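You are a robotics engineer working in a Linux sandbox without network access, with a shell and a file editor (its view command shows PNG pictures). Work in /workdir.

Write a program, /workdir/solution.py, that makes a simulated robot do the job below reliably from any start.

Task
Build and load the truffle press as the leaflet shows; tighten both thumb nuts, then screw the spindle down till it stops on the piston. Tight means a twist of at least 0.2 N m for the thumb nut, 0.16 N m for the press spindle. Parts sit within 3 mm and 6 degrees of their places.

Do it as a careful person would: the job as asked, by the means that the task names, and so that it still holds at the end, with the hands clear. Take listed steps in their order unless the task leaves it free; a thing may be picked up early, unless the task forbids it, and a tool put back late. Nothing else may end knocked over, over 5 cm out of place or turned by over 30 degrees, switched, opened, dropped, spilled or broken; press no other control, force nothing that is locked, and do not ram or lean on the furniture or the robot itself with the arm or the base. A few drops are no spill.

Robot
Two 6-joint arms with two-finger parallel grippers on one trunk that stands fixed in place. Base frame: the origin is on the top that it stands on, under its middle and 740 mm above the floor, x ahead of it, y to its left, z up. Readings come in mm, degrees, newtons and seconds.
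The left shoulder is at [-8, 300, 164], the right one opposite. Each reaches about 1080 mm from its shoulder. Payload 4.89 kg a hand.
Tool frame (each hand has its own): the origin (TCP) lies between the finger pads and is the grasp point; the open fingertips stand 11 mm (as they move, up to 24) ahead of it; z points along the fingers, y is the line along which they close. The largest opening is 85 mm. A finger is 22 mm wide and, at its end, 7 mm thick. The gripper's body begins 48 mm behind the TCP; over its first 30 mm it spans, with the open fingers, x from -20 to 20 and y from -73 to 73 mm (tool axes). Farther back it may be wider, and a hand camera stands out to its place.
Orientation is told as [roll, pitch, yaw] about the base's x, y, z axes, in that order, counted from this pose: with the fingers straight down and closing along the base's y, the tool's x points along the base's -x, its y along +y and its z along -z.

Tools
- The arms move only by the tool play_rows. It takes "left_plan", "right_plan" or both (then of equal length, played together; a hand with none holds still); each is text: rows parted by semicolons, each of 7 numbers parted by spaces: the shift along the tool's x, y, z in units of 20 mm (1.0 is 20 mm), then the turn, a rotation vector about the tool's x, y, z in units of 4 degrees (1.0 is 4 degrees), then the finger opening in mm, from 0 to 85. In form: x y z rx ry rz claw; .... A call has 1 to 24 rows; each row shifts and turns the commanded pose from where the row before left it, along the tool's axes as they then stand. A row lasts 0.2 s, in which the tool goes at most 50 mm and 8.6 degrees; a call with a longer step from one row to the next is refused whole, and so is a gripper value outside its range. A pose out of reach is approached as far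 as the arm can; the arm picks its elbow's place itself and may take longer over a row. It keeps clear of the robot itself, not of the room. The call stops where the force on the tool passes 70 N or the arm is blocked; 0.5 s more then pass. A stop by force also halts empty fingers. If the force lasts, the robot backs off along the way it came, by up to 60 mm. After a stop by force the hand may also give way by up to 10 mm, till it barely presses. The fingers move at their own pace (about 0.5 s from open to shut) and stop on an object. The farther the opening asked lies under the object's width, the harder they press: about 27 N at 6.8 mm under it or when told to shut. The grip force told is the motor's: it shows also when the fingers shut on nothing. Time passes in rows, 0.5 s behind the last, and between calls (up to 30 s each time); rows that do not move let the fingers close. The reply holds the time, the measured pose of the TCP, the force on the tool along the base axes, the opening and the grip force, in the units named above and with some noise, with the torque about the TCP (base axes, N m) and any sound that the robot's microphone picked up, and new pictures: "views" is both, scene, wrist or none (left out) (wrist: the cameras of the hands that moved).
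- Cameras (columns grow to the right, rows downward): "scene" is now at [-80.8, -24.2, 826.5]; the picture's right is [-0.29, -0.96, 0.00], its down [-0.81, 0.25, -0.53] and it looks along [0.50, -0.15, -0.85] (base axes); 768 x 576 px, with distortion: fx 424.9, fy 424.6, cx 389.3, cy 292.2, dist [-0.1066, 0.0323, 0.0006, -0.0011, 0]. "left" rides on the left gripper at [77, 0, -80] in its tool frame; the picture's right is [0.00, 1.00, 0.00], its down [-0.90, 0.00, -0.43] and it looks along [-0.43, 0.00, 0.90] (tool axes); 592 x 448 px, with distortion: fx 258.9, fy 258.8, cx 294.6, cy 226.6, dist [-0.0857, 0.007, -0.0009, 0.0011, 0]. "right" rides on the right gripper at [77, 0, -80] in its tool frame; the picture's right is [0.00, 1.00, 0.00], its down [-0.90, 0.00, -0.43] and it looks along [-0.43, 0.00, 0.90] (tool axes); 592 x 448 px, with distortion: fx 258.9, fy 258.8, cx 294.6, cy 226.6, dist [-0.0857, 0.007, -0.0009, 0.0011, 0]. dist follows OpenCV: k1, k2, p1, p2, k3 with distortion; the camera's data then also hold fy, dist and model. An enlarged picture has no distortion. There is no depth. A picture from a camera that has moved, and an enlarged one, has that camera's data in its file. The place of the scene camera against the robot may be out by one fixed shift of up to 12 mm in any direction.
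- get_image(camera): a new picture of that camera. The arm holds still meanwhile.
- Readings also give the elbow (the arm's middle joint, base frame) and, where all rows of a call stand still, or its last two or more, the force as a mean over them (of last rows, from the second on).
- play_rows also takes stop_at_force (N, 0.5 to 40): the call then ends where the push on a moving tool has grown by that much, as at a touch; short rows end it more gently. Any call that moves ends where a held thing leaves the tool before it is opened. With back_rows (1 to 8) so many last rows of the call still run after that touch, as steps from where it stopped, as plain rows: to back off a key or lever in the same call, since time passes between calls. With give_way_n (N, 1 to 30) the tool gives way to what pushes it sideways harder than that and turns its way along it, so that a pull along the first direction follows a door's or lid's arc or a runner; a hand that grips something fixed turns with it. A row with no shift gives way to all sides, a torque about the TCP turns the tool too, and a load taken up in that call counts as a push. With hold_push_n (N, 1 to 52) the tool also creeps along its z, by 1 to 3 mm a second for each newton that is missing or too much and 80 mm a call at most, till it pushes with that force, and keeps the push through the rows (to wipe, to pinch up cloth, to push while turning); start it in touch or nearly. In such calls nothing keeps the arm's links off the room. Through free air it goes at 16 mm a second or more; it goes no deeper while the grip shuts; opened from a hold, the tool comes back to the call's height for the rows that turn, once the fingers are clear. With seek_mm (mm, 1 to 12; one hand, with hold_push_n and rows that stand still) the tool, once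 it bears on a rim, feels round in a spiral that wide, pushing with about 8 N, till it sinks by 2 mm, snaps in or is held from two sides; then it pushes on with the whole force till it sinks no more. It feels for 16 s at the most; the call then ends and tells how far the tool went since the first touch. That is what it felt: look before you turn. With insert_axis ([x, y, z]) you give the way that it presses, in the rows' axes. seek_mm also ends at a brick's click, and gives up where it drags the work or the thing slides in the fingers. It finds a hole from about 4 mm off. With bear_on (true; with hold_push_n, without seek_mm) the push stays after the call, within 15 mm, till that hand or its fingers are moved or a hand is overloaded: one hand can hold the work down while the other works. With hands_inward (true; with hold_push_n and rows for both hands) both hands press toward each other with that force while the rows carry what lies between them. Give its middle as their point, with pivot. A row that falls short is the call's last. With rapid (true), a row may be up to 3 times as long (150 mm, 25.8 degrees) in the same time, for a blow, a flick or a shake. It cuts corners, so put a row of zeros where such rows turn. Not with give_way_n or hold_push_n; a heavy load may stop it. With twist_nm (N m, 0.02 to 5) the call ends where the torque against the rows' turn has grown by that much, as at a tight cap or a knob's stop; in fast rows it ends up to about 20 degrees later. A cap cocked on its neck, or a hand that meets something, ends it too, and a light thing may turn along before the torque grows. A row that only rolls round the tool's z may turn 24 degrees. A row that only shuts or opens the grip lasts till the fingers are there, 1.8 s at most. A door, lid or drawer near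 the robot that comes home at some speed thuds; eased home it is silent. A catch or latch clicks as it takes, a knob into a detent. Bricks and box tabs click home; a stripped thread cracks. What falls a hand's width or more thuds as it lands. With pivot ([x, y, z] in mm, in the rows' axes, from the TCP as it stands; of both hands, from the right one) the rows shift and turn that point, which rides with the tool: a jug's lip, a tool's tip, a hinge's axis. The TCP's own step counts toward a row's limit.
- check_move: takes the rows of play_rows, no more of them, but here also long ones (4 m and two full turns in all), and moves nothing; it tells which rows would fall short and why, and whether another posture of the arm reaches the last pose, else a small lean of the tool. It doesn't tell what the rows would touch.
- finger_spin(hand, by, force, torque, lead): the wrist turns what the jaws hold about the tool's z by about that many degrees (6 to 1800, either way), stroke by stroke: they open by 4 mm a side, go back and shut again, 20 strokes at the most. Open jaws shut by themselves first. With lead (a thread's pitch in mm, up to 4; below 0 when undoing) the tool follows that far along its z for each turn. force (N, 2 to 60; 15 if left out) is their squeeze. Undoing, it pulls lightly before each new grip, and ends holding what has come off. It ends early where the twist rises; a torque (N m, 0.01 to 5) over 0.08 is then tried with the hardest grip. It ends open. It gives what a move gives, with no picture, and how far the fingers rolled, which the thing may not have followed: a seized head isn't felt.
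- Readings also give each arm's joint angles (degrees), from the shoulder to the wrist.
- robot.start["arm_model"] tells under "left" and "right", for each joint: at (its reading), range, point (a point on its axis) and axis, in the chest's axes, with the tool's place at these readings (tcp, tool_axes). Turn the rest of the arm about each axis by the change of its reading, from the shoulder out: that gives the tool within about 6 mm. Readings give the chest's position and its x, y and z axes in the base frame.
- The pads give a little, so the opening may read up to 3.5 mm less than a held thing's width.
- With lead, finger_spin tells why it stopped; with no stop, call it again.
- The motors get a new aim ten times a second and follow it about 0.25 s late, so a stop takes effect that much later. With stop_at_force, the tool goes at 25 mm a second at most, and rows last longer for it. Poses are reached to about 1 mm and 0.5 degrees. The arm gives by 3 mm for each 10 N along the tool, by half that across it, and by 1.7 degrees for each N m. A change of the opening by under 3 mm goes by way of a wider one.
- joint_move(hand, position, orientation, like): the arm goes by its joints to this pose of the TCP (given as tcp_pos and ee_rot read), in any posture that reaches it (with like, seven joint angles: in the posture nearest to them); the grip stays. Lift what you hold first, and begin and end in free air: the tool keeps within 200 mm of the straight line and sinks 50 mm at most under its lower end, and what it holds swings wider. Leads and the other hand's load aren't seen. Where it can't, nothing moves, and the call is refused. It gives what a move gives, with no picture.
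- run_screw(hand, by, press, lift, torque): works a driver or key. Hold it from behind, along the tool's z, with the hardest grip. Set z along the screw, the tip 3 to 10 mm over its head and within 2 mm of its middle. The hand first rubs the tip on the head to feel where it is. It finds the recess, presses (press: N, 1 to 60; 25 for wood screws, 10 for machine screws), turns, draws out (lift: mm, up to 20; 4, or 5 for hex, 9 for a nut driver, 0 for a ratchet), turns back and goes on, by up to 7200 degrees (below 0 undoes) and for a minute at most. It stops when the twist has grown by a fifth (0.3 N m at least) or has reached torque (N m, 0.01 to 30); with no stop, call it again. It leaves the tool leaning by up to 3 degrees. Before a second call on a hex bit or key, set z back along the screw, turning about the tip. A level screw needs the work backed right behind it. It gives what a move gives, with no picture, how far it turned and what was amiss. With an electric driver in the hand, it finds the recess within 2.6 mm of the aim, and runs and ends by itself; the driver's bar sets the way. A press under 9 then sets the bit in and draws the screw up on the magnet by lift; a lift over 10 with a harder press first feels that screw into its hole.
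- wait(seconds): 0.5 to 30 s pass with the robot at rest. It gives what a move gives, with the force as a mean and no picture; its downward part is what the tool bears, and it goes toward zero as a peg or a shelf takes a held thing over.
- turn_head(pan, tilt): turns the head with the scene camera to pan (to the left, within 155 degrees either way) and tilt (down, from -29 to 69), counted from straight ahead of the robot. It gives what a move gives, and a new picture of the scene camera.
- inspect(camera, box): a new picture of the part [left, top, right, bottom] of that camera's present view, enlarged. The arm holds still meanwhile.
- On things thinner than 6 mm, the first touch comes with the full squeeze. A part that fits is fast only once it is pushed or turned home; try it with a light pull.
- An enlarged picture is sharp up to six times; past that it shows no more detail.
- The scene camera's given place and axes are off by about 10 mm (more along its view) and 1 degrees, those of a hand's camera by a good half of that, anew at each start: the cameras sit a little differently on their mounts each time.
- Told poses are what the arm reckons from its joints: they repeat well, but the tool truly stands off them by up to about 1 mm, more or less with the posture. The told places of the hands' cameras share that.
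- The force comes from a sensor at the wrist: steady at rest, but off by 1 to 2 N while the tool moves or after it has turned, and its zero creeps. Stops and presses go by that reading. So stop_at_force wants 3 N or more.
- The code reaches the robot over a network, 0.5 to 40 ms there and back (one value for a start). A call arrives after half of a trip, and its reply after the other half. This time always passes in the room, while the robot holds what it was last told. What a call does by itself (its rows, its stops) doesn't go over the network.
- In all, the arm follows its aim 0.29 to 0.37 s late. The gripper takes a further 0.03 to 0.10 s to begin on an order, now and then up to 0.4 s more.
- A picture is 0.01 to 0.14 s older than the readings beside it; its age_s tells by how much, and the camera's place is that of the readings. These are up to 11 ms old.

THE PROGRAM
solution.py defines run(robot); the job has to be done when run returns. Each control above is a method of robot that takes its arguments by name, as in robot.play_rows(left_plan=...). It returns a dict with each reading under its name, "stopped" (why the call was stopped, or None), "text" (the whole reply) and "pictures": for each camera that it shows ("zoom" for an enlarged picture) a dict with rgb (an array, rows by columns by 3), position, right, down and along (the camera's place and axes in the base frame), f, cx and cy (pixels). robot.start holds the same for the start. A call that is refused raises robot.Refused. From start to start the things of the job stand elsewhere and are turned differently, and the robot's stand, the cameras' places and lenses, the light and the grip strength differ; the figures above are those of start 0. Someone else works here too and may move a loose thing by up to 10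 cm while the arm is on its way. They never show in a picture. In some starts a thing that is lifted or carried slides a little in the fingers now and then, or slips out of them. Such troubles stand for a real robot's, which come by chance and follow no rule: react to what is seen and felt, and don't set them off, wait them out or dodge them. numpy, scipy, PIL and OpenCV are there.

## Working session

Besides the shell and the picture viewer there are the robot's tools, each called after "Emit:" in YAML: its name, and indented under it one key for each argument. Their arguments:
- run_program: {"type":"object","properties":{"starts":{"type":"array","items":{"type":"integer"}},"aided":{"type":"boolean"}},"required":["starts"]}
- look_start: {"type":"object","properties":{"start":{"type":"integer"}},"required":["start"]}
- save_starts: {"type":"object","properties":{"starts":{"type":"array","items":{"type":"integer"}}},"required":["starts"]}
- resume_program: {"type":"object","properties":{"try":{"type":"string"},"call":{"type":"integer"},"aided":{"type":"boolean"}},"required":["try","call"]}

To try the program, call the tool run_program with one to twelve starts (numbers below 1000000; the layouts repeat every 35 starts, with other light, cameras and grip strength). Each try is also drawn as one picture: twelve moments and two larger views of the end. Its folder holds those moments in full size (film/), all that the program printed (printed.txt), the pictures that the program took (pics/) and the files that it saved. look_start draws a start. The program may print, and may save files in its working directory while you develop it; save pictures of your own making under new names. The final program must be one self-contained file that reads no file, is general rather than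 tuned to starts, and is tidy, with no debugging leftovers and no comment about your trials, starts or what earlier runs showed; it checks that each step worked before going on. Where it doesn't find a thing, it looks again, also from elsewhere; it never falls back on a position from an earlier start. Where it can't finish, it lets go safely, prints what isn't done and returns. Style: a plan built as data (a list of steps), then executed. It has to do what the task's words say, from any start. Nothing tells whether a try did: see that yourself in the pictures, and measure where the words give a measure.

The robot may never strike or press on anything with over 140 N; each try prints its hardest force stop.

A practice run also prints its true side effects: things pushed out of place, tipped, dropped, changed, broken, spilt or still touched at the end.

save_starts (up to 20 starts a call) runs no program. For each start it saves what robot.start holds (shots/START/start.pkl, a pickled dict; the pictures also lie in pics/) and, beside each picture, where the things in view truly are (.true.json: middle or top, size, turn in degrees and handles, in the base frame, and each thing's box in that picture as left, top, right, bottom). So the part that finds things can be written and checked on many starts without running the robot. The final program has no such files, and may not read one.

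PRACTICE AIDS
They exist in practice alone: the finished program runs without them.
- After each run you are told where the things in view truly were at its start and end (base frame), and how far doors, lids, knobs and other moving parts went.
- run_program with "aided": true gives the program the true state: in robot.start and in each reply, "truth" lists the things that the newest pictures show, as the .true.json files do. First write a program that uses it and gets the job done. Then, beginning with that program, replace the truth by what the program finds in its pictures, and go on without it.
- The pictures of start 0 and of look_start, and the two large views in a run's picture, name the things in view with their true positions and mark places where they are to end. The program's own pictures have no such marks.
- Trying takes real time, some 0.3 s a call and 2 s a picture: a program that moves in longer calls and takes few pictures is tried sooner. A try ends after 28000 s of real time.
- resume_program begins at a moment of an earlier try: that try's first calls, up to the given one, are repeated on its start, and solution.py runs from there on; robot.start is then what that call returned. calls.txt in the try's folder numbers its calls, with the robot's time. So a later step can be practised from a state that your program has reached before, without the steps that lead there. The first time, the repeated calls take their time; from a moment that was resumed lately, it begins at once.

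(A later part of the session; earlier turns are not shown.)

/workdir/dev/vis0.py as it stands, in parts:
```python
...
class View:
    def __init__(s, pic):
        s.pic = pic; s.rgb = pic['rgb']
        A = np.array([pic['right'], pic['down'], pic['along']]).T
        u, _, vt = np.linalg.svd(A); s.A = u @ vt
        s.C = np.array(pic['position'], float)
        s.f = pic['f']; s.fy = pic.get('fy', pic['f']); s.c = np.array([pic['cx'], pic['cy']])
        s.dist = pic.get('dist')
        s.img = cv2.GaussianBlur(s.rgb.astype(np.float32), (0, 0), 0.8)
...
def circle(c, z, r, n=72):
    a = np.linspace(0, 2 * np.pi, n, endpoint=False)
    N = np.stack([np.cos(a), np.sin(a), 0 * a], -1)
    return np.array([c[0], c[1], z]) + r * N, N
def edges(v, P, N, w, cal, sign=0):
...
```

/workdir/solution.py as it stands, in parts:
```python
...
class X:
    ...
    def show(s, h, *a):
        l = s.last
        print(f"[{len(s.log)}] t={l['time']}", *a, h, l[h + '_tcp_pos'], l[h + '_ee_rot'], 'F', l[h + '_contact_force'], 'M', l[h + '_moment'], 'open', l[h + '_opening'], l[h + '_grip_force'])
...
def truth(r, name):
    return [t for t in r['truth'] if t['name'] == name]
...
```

View /tmp/a.png

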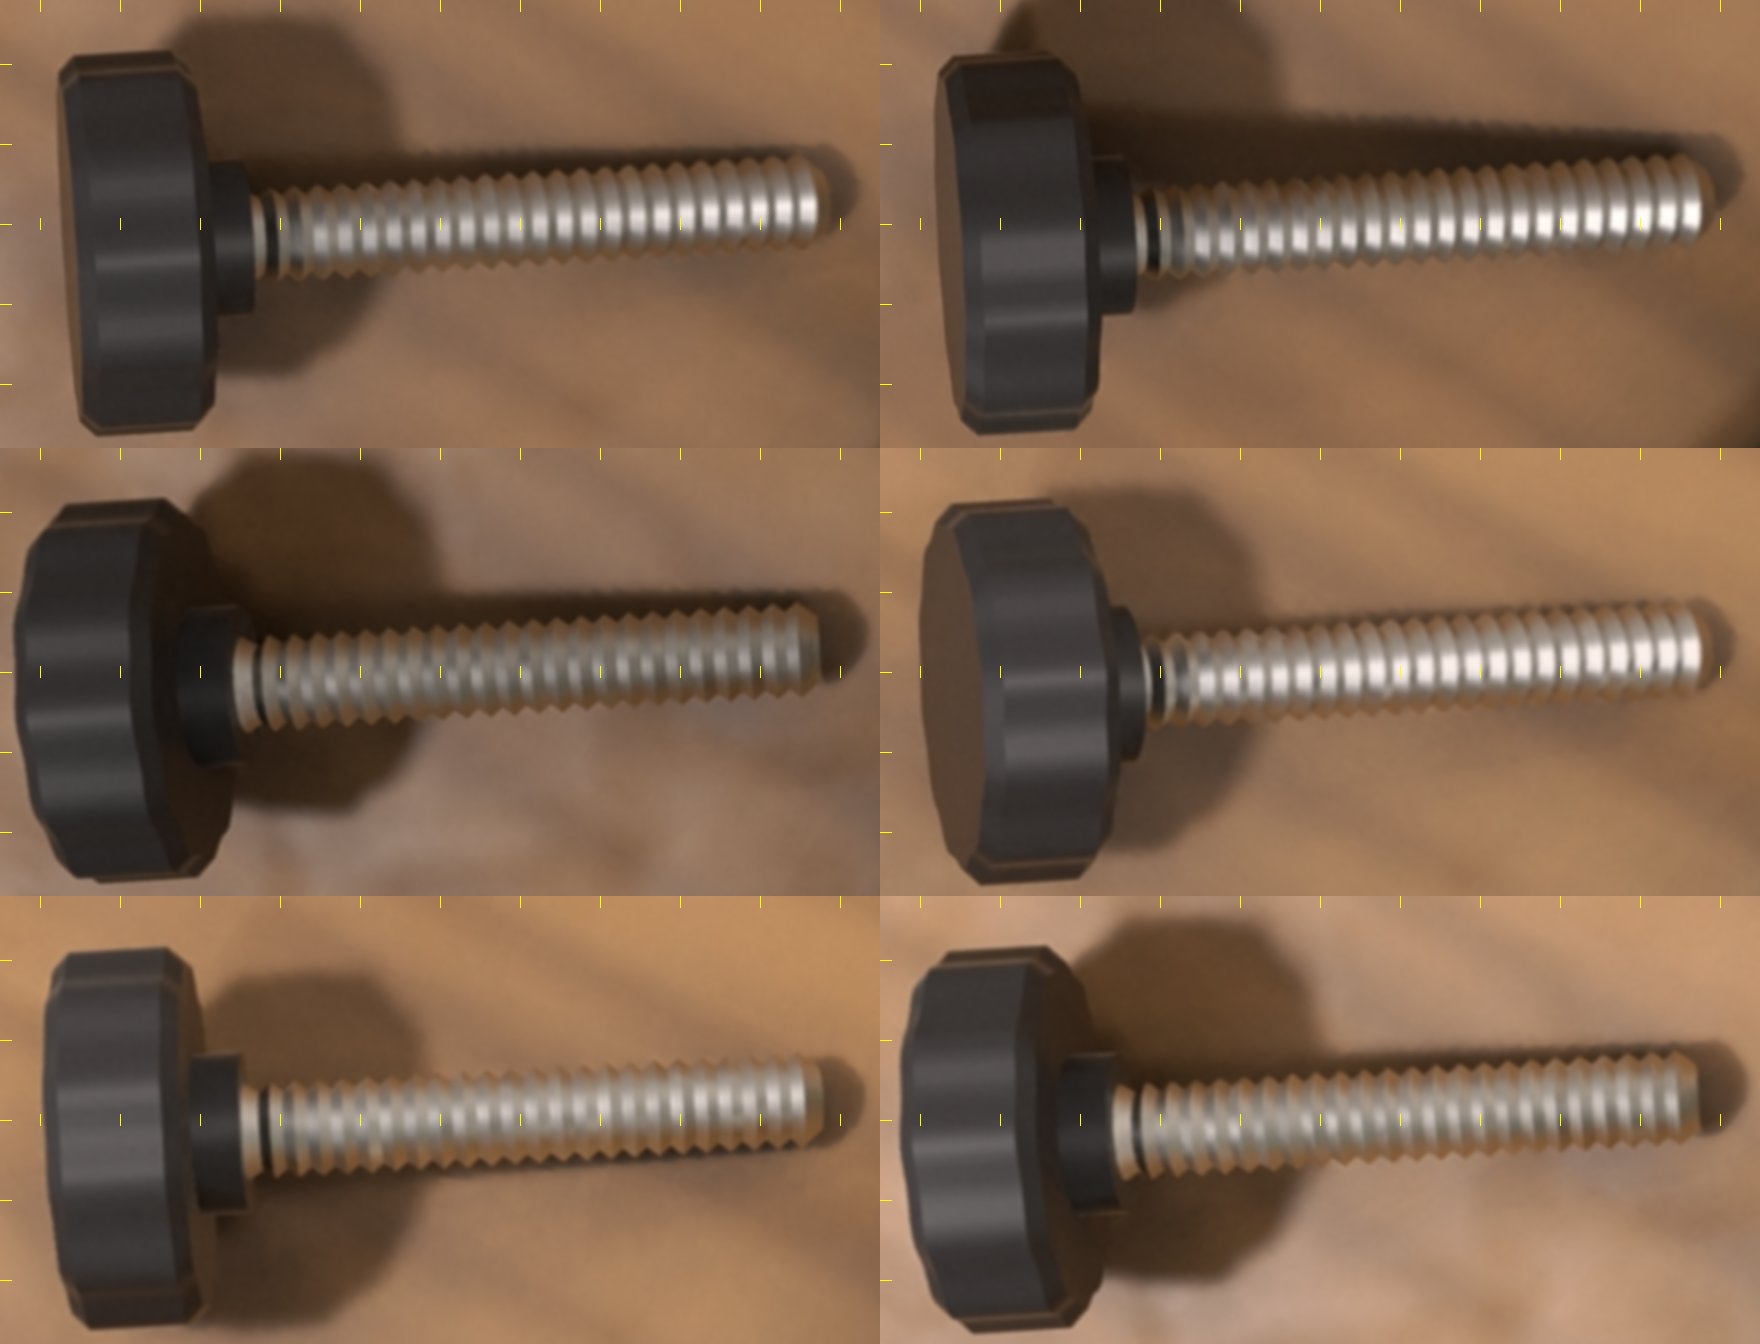

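```bash
cd /workdir
cat > dev/00_head.py <<'EOF'
"""Build and load the truffle press.

The right hand does the work.  Its camera finds the parts by fitting their edges, every
part is measured again in the fingers, and every fit is felt with the wrist's force sensor.
Lengths are in mm, angles in degrees, forces in N.  A pose is a 4 x 4 matrix.
"""
import itertools
from collections import namedtuple
from functools import lru_cache

import cv2
import numpy as np
from scipy import ndimage
from scipy.spatial.transform import Rotation


class Trouble(Exception):
    """A step did not work as it should."""


# ---------------------------------------------------------------- poses

UP = np.array([0.0, 0.0, 1.0])
FINGERS_DOWN = np.diag([-1.0, 1.0, -1.0, 1.0])


def shift(x=0.0, y=0.0, z=0.0):
    pose = np.eye(4)
    pose[:3, 3] = x, y, z
    return pose


def turn(x=0.0, y=0.0, z=0.0):
    """The turn by this rotation vector."""
    pose = np.eye(4)
    pose[:3, :3] = cv2.Rodrigues(np.radians([x, y, z]))[0]
    return pose


def step(six):
    """A shift and then a turn, given as six numbers."""
    pose = turn(*six[3:])
    pose[:3, 3] = six[:3]
    return pose


def inverse(pose):
    back = np.eye(4)
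    back[:3, :3] = pose[:3, :3].T
    back[:3, 3] = -pose[:3, 3] @ pose[:3, :3]
    return back


def difference(a, b):
    """The six numbers of the step from pose a to pose b, in a's axes."""
    change = inverse(a) @ b
    return np.r_[change[:3, 3], Rotation.from_matrix(change[:3, :3]).as_rotvec(degrees=True)]


def apply(pose, points):
    return np.asarray(points, float) @ pose[:3, :3].T + pose[:3, 3]


def origin(pose):
    return pose[:3, 3].copy()


def heading(pose):
    return np.degrees(np.arctan2(pose[1, 0], pose[0, 0]))


def lean(pose):
    """How far the pose's z axis is off the upright."""
    return np.degrees(np.arccos(np.clip(pose[2, 2], -1, 1)))


def wrap(angle):
    return (angle + 180) % 360 - 180


def length(vectors):
    return np.linalg.norm(vectors, axis=-1)


def unit(vectors):
    return vectors / np.maximum(length(vectors), 1e-9)[..., None]


def around(count):
    """Evenly spread level unit vectors."""
    angle = np.arange(count) * 2 * np.pi / count
    return np.c_[np.cos(angle), np.sin(angle), np.zeros(count)]


def between(a, b, most=45.0, most_turn=8.0):
    """Poses on the straight way from a to b, in steps no longer than given."""
    change = difference(a, b)
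    count = int(np.ceil(max(length(change[:3]) / most, length(change[3:]) / most_turn, 1e-6)))
    return [a @ step(change * (i + 1) / count) for i in range(count)]


EOF
cat > dev/10_shapes.py <<'EOF'
# ---------------------------------------------------------------- shapes

def tube(z0, z1, outer, inner=0.0, x=0.0):
    return [x, 0.0, 0.0, 0.0, outer, inner if inner else -1e3, z0, z1]


def block(z0, z1, half_x, half_y, x=0.0, y=0.0):
    return [x, y, half_x, half_y, 0.0, -1e3, z0, z1]


def ring(z, radius, x=0.0, fillet=0.0):
    """Edge elements (point, tangent, fillet radius) along a level circle."""
    out = around(max(16, int(radius * 3)))
    return rounded(radius * out + [x, 0, z], np.cross(UP, out), fillet)


def line(a, b, fillet=0.0):
    """Edge elements along a line; with a fillet, the outline of a rod round that line."""
    a, b = np.array(a, float), np.array(b, float)
    points = np.linspace(a, b, max(3, int(length(b - a) / 2.5)))
    return rounded(points, np.tile(unit(b - a), (len(points), 1)), fillet)


def rounded(points, tangents, fillet):
    sides = (fillet, -fillet) if fillet else (0.0,)
    return np.vstack([np.c_[points, tangents, np.full(len(points), side)] for side in sides])


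def rectangle(z, half_x, half_y, fillet=0.0):
    return np.vstack([line((-half_x + 3, s * half_y, z), (half_x - 3, s * half_y, z), fillet) for s in (-1, 1)]
                     + [line((s * half_x, -half_y + 3, z), (s * half_x, half_y - 3, z), fillet) for s in (-1, 1)])


class Shape:
    """Upright solids for collisions and hiding, and the edges that a camera sees on them."""

    def __init__(self, solids, edges=()):
        self.solids = np.array(solids, float)
        self.edges = np.vstack(edges) if len(edges) else np.zeros((0, 7))
        self.height = self.solids[:, 7].max()
        self.skin = np.vstack([self.surface(*solid) for solid in self.solids])
        self.middle = (self.skin.min(0) + self.skin.max(0)) / 2
        self.radius = length(self.skin - self.middle).max()

    @staticmethod
    def surface(x, y, half_x, half_y, outer, inner, z0, z1, spacing=7.0):
        def spread(a, b):
            return np.linspace(a, b, int(np.ceil((b - a) / spacing)) + 1)
        if outer:
            rim = outer * around(max(8, int(6.3 * outer / spacing)))[:, :2]
            lid = np.vstack([r * around(8)[:, :2] for r in spread(max(inner, 0), outer)[:-1]])
        else:
            lid = np.array(list(itertools.product(spread(-half_x, half_x), spread(-half_y, half_y))))
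            rim = lid[(np.abs(lid) > np.array([half_x, half_y]) - 1e-6).any(1)]
        layers = [(rim, z) for z in spread(z0, z1)] + [(lid, z0), (lid, z1)]
        return np.vstack([np.c_[flat + [x, y], np.full(len(flat), z)] for flat, z in layers])

    def distance(self, points):
        """Signed distance of points, given in the shape's own frame."""
        x, y, half_x, half_y, outer, inner, z0, z1 = self.solids.T
        dx, dy = np.abs(points[..., :1] - x) - half_x, np.abs(points[..., 1:2] - y) - half_y
        out = np.hypot(np.maximum(dx, 0), np.maximum(dy, 0))
        side = np.maximum(out + np.minimum(np.maximum(dx, dy), 0) - outer, inner - out)
        end = np.maximum(z0 - points[..., 2:], points[..., 2:] - z1)
        return (np.hypot(np.maximum(side, 0), np.maximum(end, 0)) + np.minimum(np.maximum(side, end), 0)).min(-1)


POSTS = (-52.0, 52.0)

SHAPES = {
    "frame": Shape(
        [block(0, 16, 80, 50), tube(16, 20, 35, 29.5)]
        + [tube(z0, z1, r, x=x) for x in POSTS for z0, z1, r in ((16, 55, 9), (55, 166, 6), (166, 190, 3))],
        [ring(20, 35), ring(20, 31), ring(16.4, 29), rectangle(13.5, 77.5, 47.5, 2.5)]
        + [ring(z, r, x) for x in POSTS for z, r in ((54.5, 8.7), (165.2, 5.8), (190, 2.2))]),
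    "cup": Shape([tube(0, 26, 28, 25), tube(0, 4, 28)], [ring(26, 28), ring(26, 24.9), ring(4, 24.9)]),
    "holder": Shape(
        [tube(0, 18, 31, 26), tube(0, 4, 31, 19)] + [tube(0, 14, 12, 6.5, x) for x in POSTS]
        + [block(0, 14, 7, 6, x) for x in (-36, 36)],
        [ring(18, 31), ring(18, 27.3), ring(4, 18.9)] + [ring(14, r, x) for x in POSTS for r in (12, 6.5)]),
    "die": Shape([tube(0, 4, 25, 11), tube(0, 16, 16.5, 13.4)], [ring(16, 13.4), ring(16, 16.5), ring(4, 25)]),
    "barrel": Shape([tube(0, 80, 25, 21)], [ring(80, 25), ring(80, 22.4), ring(78.5, 21)]),
    "roll": Shape([tube(0, 58, 19)], [ring(57.6, 17.2), ring(55.4, 18.7), line((0, 0, 22), (0, 0, 54), 18.9)]),
    "piston": Shape([tube(0, 12, 20.4), tube(0, 24, 11)], [ring(24, 11), ring(12, 20.4), ring(2.8, 20.4)]),
    "crossbar": Shape(
        [tube(0, 14, 15, 6.5)] + [tube(0, 14, 12, 3.4, x) for x in POSTS] + [block(0, 14, 16, 8, x) for x in (-28, 28)],
        [ring(14, 15), ring(14, 7.9), ring(12.5, 6.5)] + [ring(14, r, x) for x in POSTS for r in (12, 3.4)]
        + [line((s * 16, y, 13.5), (s * 40, y, 13.5)) for s in (-1, 1) for y in (-7.8, 7.8)]),
    "nut": Shape([tube(5, 16, 13.8, 3.2), tube(0, 5, 9, 3.2)], [ring(16, 3.2), ring(16, 11.7), ring(13.7, 13.6)]),
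    "spindle": Shape(
        [tube(0, 70, 6), tube(0, 76, 1), tube(70, 76, 9.6), tube(76, 94, 23.7)],
        [ring(94, 21.6), ring(92, 23.5), ring(78, 23.5), ring(76, 21.6), ring(70, 9.6),
         line((0, 0, 78), (0, 0, 92), 23.6), line((0, 0, 70), (0, 0, 76), 9.6), line((0, 0, 3), (0, 0, 68), 5.4)]),
    "stand": Shape([block(0, 4, 26, 26), tube(0, 40, 16, 6.5)], [ring(40, 16), ring(40, 6.5)]),
}


def tip_ahead(opening):
    """How far the fingertips stand ahead of the TCP."""
    return np.interp(opening, (0, 20, 40, 60, 72, 85), (23.7, 23.6, 22.0, 18.7, 15.6, 11.0))


@lru_cache(maxsize=None)
def gripper(opening):
    """The hand with its camera, in the tool frame, for an opening in whole mm."""
    tip, half = tip_ahead(opening), opening / 2
    knuckle = np.interp(opening, (0, 40, 85), (59, 65, 73))
    solids = [block(-98, -47, 20, 42), tube(-200, -98, 38), block(-120, -78, 12, 14, x=-41),
              block(-115, -79, 17, 14, x=80), block(-122, -97, 16, 8, x=52)]
    for side in (-1, 1):
        for z0, z1, half_x, y0, y1 in ((tip - 37, tip, 11, half, half + 7),
                                       (tip - 40, tip - 6, 11, half, half + 14),
                                       (tip - 62, tip - 39, 19, max(half - 10, 0), min(half + 36, knuckle)),
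                                       (-100, tip - 60, 19, 20, knuckle)):
            solids.append(block(z0, z1, half_x, (y1 - y0) / 2, y=side * (y0 + y1) / 2))
    return Shape(solids)


EOF
cat > dev/20_vision.py <<'EOF'
# ---------------------------------------------------------------- seeing

class Camera:
    """The hand's camera; `error` is the step from its told pose to its true one."""

    def __init__(self):
        self.error = np.zeros(6)


class View:
    """One picture, with the solids (shape, pose) that stood in front of the camera."""

    def __init__(self, picture, camera, blockers=()):
        left, _, right = np.linalg.svd(np.array([picture["right"], picture["down"], picture["along"]]).T)
        self.told = shift(*picture["position"])
        self.told[:3, :3] = left @ right
        self.camera, self.blockers = camera, list(blockers)
        self.focal = np.array([picture["f"], picture.get("fy", picture["f"])])
        self.centre = np.array([picture["cx"], picture["cy"]])
        self.distortion = picture.get("dist")
        self.rgb = picture["rgb"]
        self.size = np.array(self.rgb.shape[1::-1])
        gain = np.float32(110.0 / max(np.median(self.rgb.mean(2)), 50.0))
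        self.image = cv2.GaussianBlur(self.rgb * gain, (0, 0), 0.7)
        self.fields = {}

    @property
    def pose(self):
        return self.told @ step(self.camera.error)

    def project(self, points, pose=None):
        local = apply(inverse(self.pose if pose is None else pose), points)
        depth = np.maximum(local[..., 2], 1.0)
        x, y = local[..., 0] / depth, local[..., 1] / depth
        if self.distortion is not None:
            k1, k2, p1, p2 = self.distortion[:4]
            r2 = np.minimum(x * x + y * y, 3.5)
            radial = 1 + r2 * (k1 + r2 * k2)
            x, y = (x * radial + 2 * p1 * x * y + p2 * (r2 + 2 * x * x),
                    y * radial + 2 * p2 * x * y + p1 * (r2 + 2 * y * y))
        return np.stack([x, y], -1) * self.focal + self.centre

    def inside(self, pixels, margin=3.0):
        return ((pixels > margin) & (pixels < self.size - 1 - margin)).all(-1)

    def scale(self, point):
        """Millimetres per pixel at that point."""
        return max(apply(inverse(self.pose), point)[2], 1.0) / self.focal[0]

    def field(self, blur):
        """Edge direction at each pixel as a doubled angle, of length near 1 on a clear edge."""
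        blur = max(0.7, 2 ** (round(2 * np.log2(blur)) / 2))
        if blur not in self.fields:
            self.fields[blur] = edge_field(self.image, blur)
        return self.fields[blur]


def sample(image, pixels, method=cv2.INTER_LINEAR):
    """Values of the image at an array (rows, columns, 2) of places."""
    return cv2.remap(image, pixels.astype(np.float32), None, method, borderMode=cv2.BORDER_REPLICATE)


def edge_field(image, blur):
    fine = max(0.5, blur / 2)
    smooth = cv2.GaussianBlur(image, (0, 0), fine)
    gx, gy = (cv2.Sobel(smooth, cv2.CV_32F, *order, scale=np.hypot(fine, 0.9) / 8) for order in ((1, 0), (0, 1)))
    xx, xy, yy = ((a * b).sum(2) for a, b in ((gx, gx), (gx, gy), (gy, gy)))
    tensor = cv2.GaussianBlur(np.dstack([xx - yy, 2 * xy, xx + yy]), (0, 0), blur * 0.7)
    return tensor[..., :2] / (tensor[..., 2:] + 60.0)


def hidden(points, eye, solids):
    """Which points are hidden from the eye by any of the solids (shape, pose)."""
    rays = eye - points
    far = length(rays)
    rays = rays / far[:, None]
    blocked = np.zeros(len(points), bool)
    for shape, pose in solids:
        towards = apply(pose, shape.middle) - points
        along = (towards * rays).sum(1)
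        half = np.sqrt(np.maximum(shape.radius ** 2 - (towards ** 2).sum(1) + along ** 2, 0))
        first, last = np.maximum(along - half, 0.5), np.minimum(along + half, far - 25)
        test = np.flatnonzero((last > first) & ~blocked)
        depths = first[test, None] + (last - first)[test, None] * np.linspace(0, 1, 36) ** 1.4
        probes = apply(inverse(pose), points[test, None] + depths[..., None] * rays[test, None])
        blocked[test] = (shape.distance(probes) < -0.8).any(1)
    return blocked


def outline(view, shape, pose, others=()):
    """Points and tangents, in the shape's frame, of the edges that the view should show."""
    eye = apply(inverse(pose), origin(view.pose))
    points, tangents, fillets = shape.edges[:, :3], shape.edges[:, 3:6], shape.edges[:, 6]
    points = points + fillets[:, None] * unit(np.cross(tangents, eye - points))
    rays = unit(eye - points)
    keep = (shape.distance(points) > -0.9) & (length(np.cross(tangents, rays)) > 0.25)
    keep &= (fillets == 0) | (shape.distance(points - 6 * rays) > -0.8)
    keep &= view.inside(view.project(apply(pose, points)))
    keep[keep] = ~hidden(apply(pose, points[keep]), origin(view.pose), [(shape, pose), *view.blockers, *others])
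    return points[keep], tangents[keep]


def image_normals(view, points, tangents):
    pixels = view.project(points)
    along = unit(view.project(points + 0.2 * tangents) - pixels)
    return pixels, np.stack([-along[..., 1], along[..., 0]], -1)


def agreement(views, shape, poses, tolerance, others=(), most=160):
    """For each of several nearby poses, how well the views show the shape's edges there (up to 1)."""
    poses = np.asarray(poses)
    middle = poses[len(poses) // 2]
    total, count = np.zeros(len(poses)), 1e-9
    for view in views:
        points, tangents = outline(view, shape, middle, others)
        if len(points) < 12:
            continue
        pick = np.linspace(0, len(points) - 1, min(most, len(points))).astype(int)
        turned = poses[:, :3, :3].transpose(0, 2, 1)
        pixels, normals = image_normals(view, points[pick] @ turned + poses[:, None, :3, 3], tangents[pick] @ turned)
        field = sample(view.field(tolerance / view.scale(apply(middle, shape.middle))), pixels)
        nx, ny = normals[..., 0], normals[..., 1]
        match = field[..., 0] * (nx * nx - ny * ny) + field[..., 1] * 2 * nx * ny
        total += (match * view.inside(pixels)).mean(1) * len(points)
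        count += len(points)
    return total / count


def search(views, shape, pose, spans, spacing, others=()):
    """The best pose on a grid of steps from this pose; spans are the six half-widths."""
    turn_spacing = np.degrees(spacing / max(length(shape.edges[:, :3] - shape.middle).max(), 1.0))
    axes = [np.arange(-int(span / gap), int(span / gap) + 1) * gap
            for span, gap in zip(spans, [spacing] * 3 + [turn_spacing] * 3)]
    grid = np.array(list(itertools.product(*axes)))
    steps = np.tile(np.eye(4), (len(grid), 1, 1))
    steps[:, :3, :3] = Rotation.from_rotvec(grid[:, 3:], degrees=True).as_matrix()
    steps[:, :3, 3] = grid[:, :3] + shape.middle - steps[:, :3, :3] @ shape.middle
    poses = pose @ steps
    return poses[agreement(views, shape, poses, 0.6 * spacing, others).argmax()]


Marks = namedtuple("Marks", "view points normals pixels scale weights")


def trace(view, points, tangents, pose, reach):
    """Finds the picture's edge near each expected one, within `reach` mm."""
    scale = view.scale(apply(pose, points.mean(0)))
    pixels, normals = image_normals(view, apply(pose, points), tangents @ pose[:3, :3].T)
    width = max(reach / scale, 1.6)
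    gap = max(0.5, width / 16)
    offsets = np.arange(-np.ceil(width / gap) - 2, np.ceil(width / gap) + 3) * gap
    along = np.stack([normals[:, 1], -normals[:, 0]], -1)
    profile = np.mean([sample(view.image, (pixels + side * along)[:, None] + offsets[:, None] * normals[:, None],
                              cv2.INTER_CUBIC) for side in (-1.0, 0.0, 1.0)], 0)
    slope = length(profile[:, 2:] - profile[:, :-2]) / (2 * gap)
    before, here, after = slope[:, :-2], slope[:, 1:-1], slope[:, 2:]
    offsets = offsets[2:-2]
    merit = np.sqrt(here) * (here >= before) * (here >= after) * np.exp(-0.7 * (offsets / width) ** 2)
    best = np.arange(len(points)), merit.argmax(1)
    bend = np.minimum(before[best] - 2 * here[best] + after[best], -1e-6)
    found = offsets[best[1]] + gap * np.clip(0.5 * (before[best] - after[best]) / bend, -0.5, 0.5)
    weights = (merit[best] > 0) * here[best] ** 2 / (here[best] ** 2 + 30.0)
    return Marks(view, points, normals, pixels + found[:, None] * normals, scale, weights)


def misses(marks, pose, camera_pose=None):
    """How far, in mm, the shape's edges at this pose lie from the traced ones."""
    return ((marks.view.project(apply(pose, marks.points), camera_pose) - marks.pixels) * marks.normals).sum(1) * marks.scale


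def solve(residuals, start, spread, weights, noise, rounds=4):
    """Robust least squares; `spread` tells how far each unknown may be from zero (0: fixed)."""
    values, free = np.array(start, float), np.flatnonzero(spread)
    prior = np.diag(1 / np.asarray(spread, float)[free] ** 2)
    base = residuals(values)
    slopes = np.array([(residuals(values + 1e-3 * np.eye(len(values))[i]) - base) / 1e-3 for i in free]).T
    for _ in range(rounds):
        now = residuals(values)
        weighted = slopes.T * (weights / (noise ** 2 + now ** 2))
        values[free] -= np.linalg.solve(weighted @ slopes + prior, weighted @ now + prior @ values[free])
    return values


Fit = namedtuple("Fit", "pose support marks")


def fit(views, shape, pose, spread, others=(), expected=None, reaches=(1.4, 0.8, 0.5)):
    """Draws the pose on to the edges in the views.

    `spread` is how far the pose may be from the expected one, as six numbers in its own axes.
    The support is the share of the shape's visible edges that the views show where they should be.
    """
    about = (pose if expected is None else expected) @ shift(*shape.middle)
    back = shift(*-shape.middle)
    values = difference(about, pose @ shift(*shape.middle)) * (np.asarray(spread) > 0)
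    outlines = [(view, *outline(view, shape, pose, others)) for view in views]
    outlines = [entry for entry in outlines if len(entry[1]) >= 12]
    if not outlines:
        return Fit(pose, 0.0, [])
    for reach in reaches:
        marks = [trace(*entry, about @ step(values) @ back, reach) for entry in outlines]
        noise = np.concatenate([np.full(len(m.points), np.hypot(reach / 4, m.scale / 4)) for m in marks])
        weights = np.concatenate([m.weights for m in marks])
        values = solve(lambda v: np.concatenate([misses(m, about @ step(v) @ back) for m in marks]),
                       values, spread, weights / 4, noise)
    pose = about @ step(values) @ back
    close = np.concatenate([np.abs(misses(m, pose)) < 0.35 + 0.4 * m.scale for m in marks])
    return Fit(pose, float((weights * close).mean()), marks)


def calibrate(camera, sightings):
    """Finds the camera's error from (pose, marks) of upright things, each seen from several sides."""
    def placed(values, i):
        x, y, angle = values[6 + 3 * i:9 + 3 * i]
        return sightings[i][0] @ step([x, y, 0, 0, 0, angle])

    def residuals(values):
        error = step(values[:6])
        return np.concatenate([misses(m, placed(values, i), m.view.told @ error)
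                               for i, (_, marks) in enumerate(sightings) for m in marks])
    every = [m for _, marks in sightings for m in marks]
    noise = np.concatenate([np.full(len(m.points), np.hypot(0.25, m.scale / 4)) for m in every])
    values = np.r_[camera.error, np.zeros(3 * len(sightings))]
    for looseness in (12, 4, 1):
        values = solve(residuals, values, [5, 5, 5, 0.6, 0.6, 0.6] + [20, 20, 10] * len(sightings),
                       np.concatenate([m.weights for m in every]) / 8, noise * looseness)
    camera.error = values[:6]
    return [placed(values, i) for i in range(len(sightings))]


EOF
cat > dev/30_arm.py <<'EOF'
# ---------------------------------------------------------------- moving

class Arm:
    """One arm: keeps count of its commanded pose and of its latest readings."""

    def __init__(self, robot, side):
        self.robot, self.side = robot, side
        self.camera = Camera()
        self.read(robot.start)
        self.aim, self.claw = self.pose, self.opening
        self.lens = robot.start["pictures"][side]
        self.mount = inverse(self.pose) @ View(self.lens, self.camera).told

    def read(self, reply):
        self.pose = shift(*reply[self.side + "_tcp_pos"])
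        self.pose[:3, :3] = Rotation.from_euler("xyz", reply[self.side + "_ee_rot"], degrees=True).as_matrix()
        self.pose = self.pose @ FINGERS_DOWN
        self.force = np.array(reply[self.side + "_contact_force"], float)
        self.moment = np.array(reply[self.side + "_moment"], float)
        self.opening = reply[self.side + "_opening"]
        self.squeeze = reply[self.side + "_grip_force"]
        self.joints = np.delete(reply[self.side + "_joint angles"], 2)
        self.reply = reply
        return reply

    def rows(self, poses):
        changes = [difference(a, b) / [20, 20, 20, 4, 4, 4] for a, b in zip([self.aim] + poses, poses)]
        return "; ".join(" ".join(f"{value:.5f}" for value in (*change, self.claw)) for change in changes)

    def play(self, poses, **options):
        """Runs through the poses, a row each; tells why it was stopped, if it was."""
        for first in range(0, len(poses), 24):
            part = poses[first:first + 24]
            reply = self.read(self.robot.play_rows(**{self.side + "_plan": self.rows(part)}, **options))
            self.aim = part[-1]
            if reply["stopped"]:
                self.aim = self.pose
                return reply["stopped"]
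        return None

    def path(self, waypoints, most=45.0, most_turn=8.0):
        return [pose for a, b in zip([self.aim] + waypoints, waypoints) for pose in between(a, b, most, most_turn)]

    def move(self, *waypoints, most=45.0, most_turn=8.0, rest=2):
        """Goes through free air and comes to rest."""
        stopped = self.play(self.path(list(waypoints), most, most_turn) + [waypoints[-1]] * rest)
        if stopped:
            raise Trouble(f"the {self.side} arm was stopped: {stopped}")

    def grip(self, opening):
        self.claw = float(np.clip(opening, 0, 85))
        self.play([self.aim] * 2)

    def blockers(self):
        return [(gripper(round(self.opening)), self.pose)]

    def look(self):
        return View(self.robot.get_image(camera=self.side)["pictures"][self.side], self.camera, self.blockers())

    def zoom(self, points):
        """An enlarged picture of the part of the view that holds these points."""
        whole = View(self.lens, self.camera)
        pixels = np.clip(whole.project(points, self.pose @ self.mount @ step(self.camera.error)), 0, whole.size)
        low, high = pixels.min(0), pixels.max(0)
        half = whole.size * np.clip(((high - low + 16) / whole.size).max(), 1 / 6, 1) / 2
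        middle = np.clip((low + high) / 2, half, whole.size - half)
        box = [int(round(value)) for value in (*(middle - half), *(middle + half))]
        return View(self.robot.inspect(camera=self.side, box=box)["pictures"]["zoom"], self.camera, self.blockers())


EOF
cat > dev/dbg.py <<'EOF'
# ---- development only
import pickle, time
np.set_printoptions(precision=2, suppress=True, linewidth=170)
class Logged:
    def __init__(s, robot, verbose=True):
        s._r = robot; s.start = robot.start; s.Refused = robot.Refused; s.log = []; s.verbose = verbose; s.truth = {}
        s.note(robot.start)
    def note(s, r):
        for t in r.get('truth') or []: s.truth.setdefault(t['name'], {}); s.truth[t['name']] = t
        s.last_truth = r.get('truth') or getattr(s, 'last_truth', [])
    def __getattr__(s, name):
        def call(**kw):
            r = getattr(s._r, name)(**kw); s.note(r)
            s.log.append((name, kw, {k: v for k, v in r.items() if k != 'pictures'}))
            if s.verbose and 'right_tcp_pos' in r:
                h = 'left' if 'left_plan' in kw or kw.get('hand') == 'left' else 'right'
                extra = [l for l in r['text'].split('\n') if not l.startswith(('left_', 'right_', 'time', 'chest', 'head', 'right joints', 'left joints'))]
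                opts = {k: v for k, v in kw.items() if not k.endswith('_plan') and k != 'hand'}
                n = kw.get(h + '_plan', '').count(';') + 1
                print(f"  [{len(s.log)}] {r['time']} {name[:6]}{n} {opts or ''} {r[h+'_tcp_pos']} {r[h+'_ee_rot']} F{r[h+'_contact_force']} M{r[h+'_moment']} o{r[h+'_opening']} g{r[h+'_grip_force']}", ' | '.join(extra))
            return r
        return call
def draw(view, items, name=None):
    im = cv2.resize(view.rgb, None, fx=1.5, fy=1.5, interpolation=cv2.INTER_CUBIC)
    for shape, pose in items:
        P, _ = outline(view, shape, pose)
        for u in view.project(apply(pose, P)):
            cv2.circle(im, tuple(int(round(((c + .5) * 1.5 - .5) * 16)) for c in u), 14, (255, 0, 255), -1, cv2.LINE_AA, 4)
    if name: cv2.imwrite(name, im[..., ::-1])
    return im
def six(T):
    return np.r_[T[:3, 3], Rotation.from_matrix(T[:3, :3]).as_euler('xyz', degrees=True)]
TRUE = {'frame': 'press frame', 'cup': 'catch cup', 'holder': 'die holder', 'die': 'brass die', 'barrel': 'press barrel', 'roll': 'chilled paste roll', 'piston': 'press piston',
        'crossbar': 'press crossbar', 'nut': 'thumb nut', 'spindle': 'press spindle', 'stand': 'spindle holder'}
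def true_pose(t, kind):
    T = shift(*t['centre']) @ turn(z=t['yaw'])
    if kind == 'spindle': T = T @ turn(x=t['tilt'])
    return T @ shift(*-SHAPES[kind].middle)

EOF
cat > dev/e4.py <<'EOF'
ON_TABLE = (10, 10, 0, 0, 0, 10)
def tool(p, yaw, tilt=0):
    return shift(*p) @ turn(z=yaw) @ turn(y=tilt) @ FINGERS_DOWN
def run(robot):
    robot = Logged(robot)
    try: work(robot)
    finally: pickle.dump(robot.log, open('log.pkl', 'wb'))
def setup(robot):
    L, A = Arm(robot, 'left'), Arm(robot, 'right')
    things = {}
    for t in robot.start['truth']:
        for k, n in TRUE.items():
            if t['name'] == n: things[k + ('2' if k in things else '')] = (k, true_pose(t, k))
    things['stand'] = ('stand', shift(460, -425, 0))
    L.move(tool([400, 300, 330], 0))
    A.move(tool([400, -600, 330], 0))
    views = []
    for p, yaw in (([400, -400, 290], 0), ([480, -200, 290], 30), ([330, -200, 290], 100), ([350, -300, 290], 0), ([330, -330, 290], -90)):
        A.move(tool(p, yaw), rest=4); views.append(A.look())
    for rnd in range(2):
        S = []; names = []
        for n, (k, T) in things.items():
            if k in ('spindle', 'roll'): continue
            marks = []
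            for v in views:
                T1 = search([v], SHAPES[k], T, (12, 12, 0, 0, 0, 0), 1.0) if rnd == 0 else T
                f = fit([v], SHAPES[k], T1, ON_TABLE)
                if f.support > 0.45: marks += f.marks
            if len(marks) > 1: S.append((T, marks)); names.append(n)
        for n, T in zip(names, calibrate(A.camera, S)): things[n] = (things[n][0], T)
        print('cal', A.camera.error, [(n, len(s[1])) for n, s in zip(names, S)])
    return L, A, things
def settle(A, target, tol=0.35):
    for _ in range(3):
        d = origin(target) - origin(A.pose)
        if length(d[:2]) < tol: break
        A.move(shift(d[0], d[1], 0) @ A.aim, rest=1)
def measure(A, k, T, spread=ON_TABLE, others=(), span=3, tag=''):
    sh = SHAPES[k]
    v = A.zoom(apply(T, sh.skin))
    T1 = search([v], sh, T, (span, span, 0, 0, 0, 0), 0.7, others)
    f = fit([v], sh, T1, spread, others, expected=T)
    print('   fit', k, tag, 'support %.2f' % f.support, 'change', difference(T, f.pose), 'pose', six(f.pose))
    draw(v, [(sh, f.pose)], f'v{len(A.robot.log):03d}_{k}_{tag}.png')
    return f.pose
def pick(A, k, T, yaw, width, tipz, force=0):
    z = tipz + tip_ahead(width)
    A.claw = min(85, width + 22)
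    p = origin(T)
    A.move(tool([*origin(A.aim)[:2], 290], heading(A.aim @ FINGERS_DOWN)), tool([p[0], p[1], 290], yaw), tool([p[0], p[1], max(SHAPES[k].height + 60, 100)], yaw), rest=3)
    T = measure(A, k, T, tag='table'); p = origin(T)
    A.move(tool([p[0], p[1], z + 25], yaw), rest=0)
    A.play(A.path([tool([p[0], p[1], z], yaw)], 4) + [tool([p[0], p[1], z], yaw)], stop_at_force=6)
    A.grip(force)
    T = measure(A, k, T, tag='gripped')
    held = inverse(A.pose) @ T
    A.move(tool([p[0], p[1], 290], yaw), rest=2)
    return held
def inhand(A, k, held):
    T = measure(A, k, A.pose @ held, (2, 2, 2, 3, 3, 3), tag='inhand', span=1.5)
    return inverse(A.pose) @ T
def lower(A, dz, gap, force=5):
    return A.play(A.path([shift(z=-dz) @ A.aim], gap) + [shift(z=-dz) @ A.aim] * 2, stop_at_force=force)
def work(robot):
    L, A, things = setup(robot)
    F = things['frame'][1]
    hold = []
    #          kind, width, tip height, tool yaw at pick, seat z, entry z (bottom of part), release gap, target
    for k, width, tipz, yaw, seat, entry, gap, tgt in (('cup', 56, 11, 90, 16, 20, 0, 'frame'), ('holder', 62, 4, 26, 55, 190, 0, 'frame'), ('die', 33, 10.5, 90, 59, 73, 4.5, 'holder'),
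             ('barrel', 50, 58, 0, 63, 76, 0, 'holder'), ('roll', 38, 48, -90, 75, 143, 21, 'barrel'), ('piston', 22, 13.5, 90, 133, 143, 0, 'barrel'), ('crossbar', 30, 2, 51, 166, 190, 0, 'frame')):
        print('==', k)
        T = things[k][1]
        held = pick(A, k, T, yaw, width, tipz)
        F = things['frame'][1]
        fy = heading(F)
        if k in ('holder', 'crossbar'):
            opts = [shift(*origin(F)[:2], 0) @ turn(z=fy + a) for a in (0, 180)]
            G = min(opts, key=lambda G: abs(heading(G @ inverse(held) @ FINGERS_DOWN)))
        else:
            G = shift(*origin(F)[:2], 0) @ turn(z=fy + 40 + heading(FINGERS_DOWN @ held))
        A.move(shift(z=260) @ G @ inverse(held), shift(z=max(entry + 6, 196 - SHAPES[k].height)) @ G @ inverse(held), rest=3)
        others = [(SHAPES[kk], TT) for kk, TT in (things[n] for n in hold + ['frame'] if n != tgt)]
        TT = measure(A, tgt, things[tgt][1], others=others + [(SHAPES[k], A.pose @ held)], tag='target')
        things[tgt] = (tgt, TT)
        h2 = inhand(A, k, held); print('   inhand change', difference(held, h2))
        G = shift(*origin(TT)[:2], 0) @ turn(z=heading(G) if k not in ('holder', 'crossbar') else heading(G) + wrap(2 * (heading(TT) - heading(G))) / 2)
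        goal = shift(z=entry + 3) @ G @ inverse(held)
        A.move(goal, most=15); settle(A, goal)
        if k == 'holder':
            print(lower(A, 22, 3)); print(lower(A, 12, 1)); print(lower(A, 95, 5)); 
        elif k == 'roll':
            print(lower(A, 10, 1)); print(lower(A, 36, 3))
        z = origin(A.aim @ held)[2]; z = origin(A.pose @ held)[2]
        print(lower(A, z - (seat + gap if gap else seat - 3), 1.0, 4))
        print('   part at', six(A.pose @ held), 'force', A.force)
        A.grip(width + 10)
        things[k] = (k, shift(z=seat) @ G); hold.append(k)
        A.move(shift(z=40) @ A.aim, most=10, rest=3)
        others = [(SHAPES[kk], TT) for kk, TT in (things[n] for n in hold + ['frame'] if n != k)]
        measure(A, k, things[k][1], (3, 3, 3, 2, 2, 3), others, tag='placed')
        print('   truth', [(t['centre'], t['tilt']) for t in robot.last_truth if t['name'] in (TRUE[k], 'press frame')])
    A.move(shift(z=60) @ A.aim)
    print('THINGS', {n: (k, np.round(six(T), 3).tolist()) for n, (k, T) in things.items()}, 'CAL', A.camera.error.tolist())
EOF
cat > dev/x.sh <<'EOF'
#!/bin/bash
# build an experiment: core + debug helpers + given files
cd /workdir; cat dev/00_head.py dev/10_shapes.py dev/20_vision.py dev/30_arm.py dev/dbg.py "$@" > solution.py; python3 -m py_compile solution.py
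EOF
chmod +x dev/x.sh; dev/x.sh dev/e4.py
cat > /tmp/t1.py <<'EOF'
import sys; sys.path.insert(0,'/workdir')
from solution import *
log=pickle.load(open('/workdir/runs/004_start0/log.pkl','rb'))
st=pickle.load(open('/workdir/shots/0/start.pkl','rb'))
import json
tr=json.load(open('/workdir/shots/0/pics/000_scene.true.json'))['things']
cam=Camera(); cam.error=np.load('/tmp/cal0.npy')
ims=[]
for c,k in ((49,'frame'),(50,'holder'),(44,'spindle'),(40,'crossbar'),(52,'roll'),(43,'nut')):
    t0=time.time()
    v=View(log[c-1][2]['pictures']['zoom'],cam)
    T=true_pose([t for t in tr if t['name']==TRUE[k]][-1],k)
    T1=search([v],SHAPES[k],T,(3,3,0,0,0,0),0.7); t1=time.time()
    f=fit([v],SHAPES[k],T1,(10,10,0,0,0,10) if k!='spindle' else (3,1,3,1,5,0))
    print(k,f.support,six(f.pose),t1-t0,time.time()-t1)
    ims.append(draw(v,[(SHAPES[k],f.pose)]))
cv2.imwrite('/tmp/a.png',cv2.resize(np.vstack([np.hstack(ims[:3]),np.hstack(ims[3:])]),None,fx=.62,fy=.62,interpolation=cv2.INTER_AREA)[...,::-1])
EOF
python3 /tmp/t1.py
```

```text
frame 0.8787055015563965 [ 390.97 -255.14    0.      0.      0.    -90.01] 0.06884312629699707 0.023119211196899414
holder 0.9453941583633423 [376.16 -77.29   0.     0.     0.   -14.05] 0.04815268516540527 0.017191171646118164
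spindle 0.39345604181289673 [ 384.91 -361.88    3.2    77.64   -0.09  -33.38] 0.05267167091369629 0.01523590087890625
crossbar 0.8405625820159912 [ 222.23 -376.48    0.      0.      0.     51.55] 0.04475283622741699 0.013128519058227539
roll 0.5896349549293518 [ 483.24 -272.61    0.      0.      0.   -116.27] 0.042139291763305664 0.009174108505249023
nut 0.8611114621162415 [ 335.7  -498.24    0.      0.      0.    156.  ] 0.04351925849914551 0.010343790054321289
```

View /tmp/a.png

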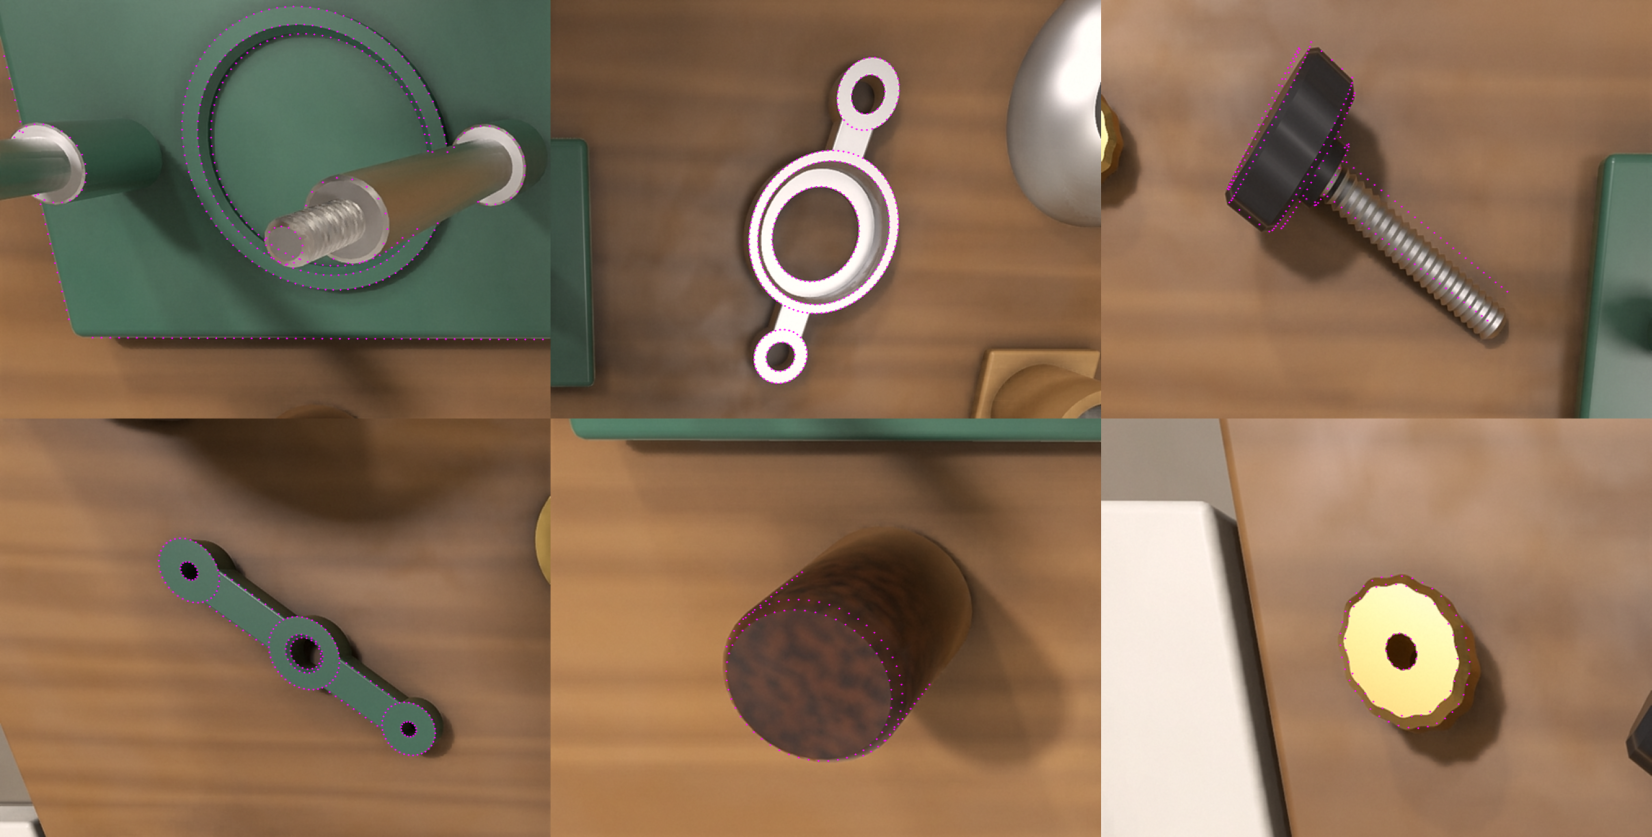

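Emit:
run_program:
  starts: [0]
  aided: true

```text
start 0: the program crashed; ended at 210 s after 113 calls; force stops 0; side effects: none; picture: runs/006_start0/film.png
truly, at the start (base frame, mm): press frame middle [390.0, -255.0, 95.0], turned -90.0 degrees; catch cup middle [151.0, -152.0, 13.0], turned 70.0 degrees; die holder middle [375.0, -77.0, 9.0], turned -14.0 degrees; brass die middle [179.0, -250.0, 8.0], turned -42.0 degrees; press barrel middle [522.0, -171.0, 40.0], turned 106.0 degrees; chilled paste roll middle [482.0, -272.0, 29.0], turned -120.0 degrees; press piston middle [285.0, -214.0, 12.0], turned -15.0 degrees; press crossbar middle [222.0, -376.0, 7.0], turned 51.0 degrees; thumb nut middle [494.0, -511.0, 8.0], turned 49.0 degrees; thumb nut middle [335.0, -498.0, 8.0], turned 156.0 degrees; press spindle middle [362.0, -401.0, 16.0], turned -33.0 degrees; fountain auger middle [450.0, 35.0, 88.0], turned -90.0 degrees; auger holder middle [450.0, 35.0, 30.0], turned -90.0 degrees; small white board middle [523.0, -70.0, 2.0], turned -90.0 degrees; leaflet middle [698.0, -223.0, 133.0], turned -90.0 degrees; fountain tower middle [428.0, 135.0, 70.0], turned -90.0 degrees
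truly, at the end (base frame, mm): press frame middle [390.0, -255.0, 95.0], turned -90.0 degrees; catch cup middle [390.0, -254.0, 29.0], turned -67.0 degrees; die holder middle [523.0, -170.0, 89.0], turned -38.0 degrees; brass die middle [179.0, -250.0, 8.0], turned -42.0 degrees; press barrel middle [523.0, -171.0, 40.0], turned 106.0 degrees; chilled paste roll middle [395.0, -252.0, 49.0], turned -88.0 degrees; press piston middle [107.0, -320.0, 16.0], turned 14.0 degrees; press crossbar middle [222.0, -376.0, 7.0], turned 51.0 degrees; thumb nut middle [494.0, -511.0, 8.0], turned 49.0 degrees; thumb nut middle [335.0, -498.0, 8.0], turned 156.0 degrees; press spindle middle [362.0, -401.0, 16.0], turned -33.0 degrees; fountain base middle [353.0, 270.0, 41.0], turned -90.0 degrees; fountain tower middle [428.0, 135.0, 70.0], turned -90.0 degrees; spindle holder middle [460.0, -425.0, 20.0], turned -90.0 degrees; fountain auger middle [450.0, 35.0, 88.0], turned -90.0 degrees; leaflet middle [689.0, 270.0, 133.0], turned -90.0 degrees
, -252.2, 165.1] [0.3, -0.3, -50.4] F[-0.2, 0.1, -0.4] M[-0.02, -0.04, -0.01] o48.0 g0.2 
  [103] 192.6 play_r7  [394.1, -251.8, 205.4] [0.2, -0.3, -50.4] F[-0.2, 0.5, -0.4] M[-0.08, -0.03, -0.04] o48.0 g0.0 
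   fit roll placed support 0.17 change [ 2.75 -1.46 -1.36 -0.15 -0.12 -0.5 ] pose [ 392.8  -255.01   73.64   -0.15   -0.12  -99.24]
   truth [([390.0, -255.0, 95.0], 0), ([395.0, -252.0, 49.0], 0)]
== piston
  [105] 198.2 play_r24  [284.9, -214.0, 136.3] [0.0, 0.0, 90.0] F[-2.5, -2.5, 1.5] M[0.51, -0.3, -0.27] o44.1 g0.1 
  [106] 199.7 play_r4  [284.7, -213.5, 98.6] [-0.1, 0.0, 90.0] F[-2.5, -3.1, 2.1] M[0.61, -0.27, -0.28] o44.1 g0.0 
   fit piston table support 0.92 change [-0.5   0.29  0.    0.    0.   -0.01] pose [ 285.4  -213.59    0.      0.      0.    -14.34]
  [108] 200.7 play_r1  [284.5, -213.0, 60.0] [0.0, 0.0, 90.0] F[-3.3, -2.9, 2.1] M[0.59, -0.39, -0.27] o44.1 g0.0 
  [109] 203.0 play_r8 {'stop_at_force': 6} [284.7, -213.0, 35.2] [-0.1, 0.0, 90.0] F[0.0, 0.1, -0.1] M[-0.02, 0.01, 0.01] o44.1 g0.0 
  [110] 204.2 play_r2  [285.1, -213.0, 36.5] [-0.2, 0.1, 90.0] F[0.2, 0.7, 3.6] M[-0.1, 0.02, 0.0] o21.1 g26.1 
   fit piston gripped support 0.83 change [-0.15  0.25  0.    0.    0.   -0.  ] pose [ 285.32 -213.31    0.      0.      0.    -14.34]
  [112] 206.7 play_r8  [283.5, -213.5, 288.0] [-0.1, 0.0, 90.0] F[0.2, 0.4, -0.6] M[-0.07, 0.04, 0.0] o21.1 g27.2 
  [113] 209.7 play_r23  [346.4, -237.4, 292.9] [0.0, -0.1, 7.1] F[1.8, 1.4, -1.0] M[-0.31, 0.22, 0.16] o0.0 g17.6 heard: thud | stopped in row 13 (right hand): the held thing left the tool; the commanded pose is now the measured one
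Traceback (most recent call last):
  File "solution.py", line 564, in run
    try: work(robot)
         ~~~~^^^^^^^
  File "solution.py", line 639, in work
    A.move(shift(z=260) @ G @ inverse(held), shift(z=max(entry + 6, 196 - SHAPES[k].height)) @ G @ inverse(held), rest=3)
    ~~~~~~^^^^^^^^^^^^^^^^^^^^^^^^^^^^^^^^^^^^^^^^^^^^^^^^^^^^^^^^^^^^^^^^^^^^^^^^^^^^^^^^^^^^^^^^^^^^^^^^^^^^^^^^^^^^^^^
  File "solution.py", line 497, in move
    raise Trouble(f"the {self.side} arm was stopped: {stopped}")
<run_path>.Trouble: the right arm was stopped: stopped in row 13 (right hand): the held thing left the tool; the commanded pose is now the measured one
```

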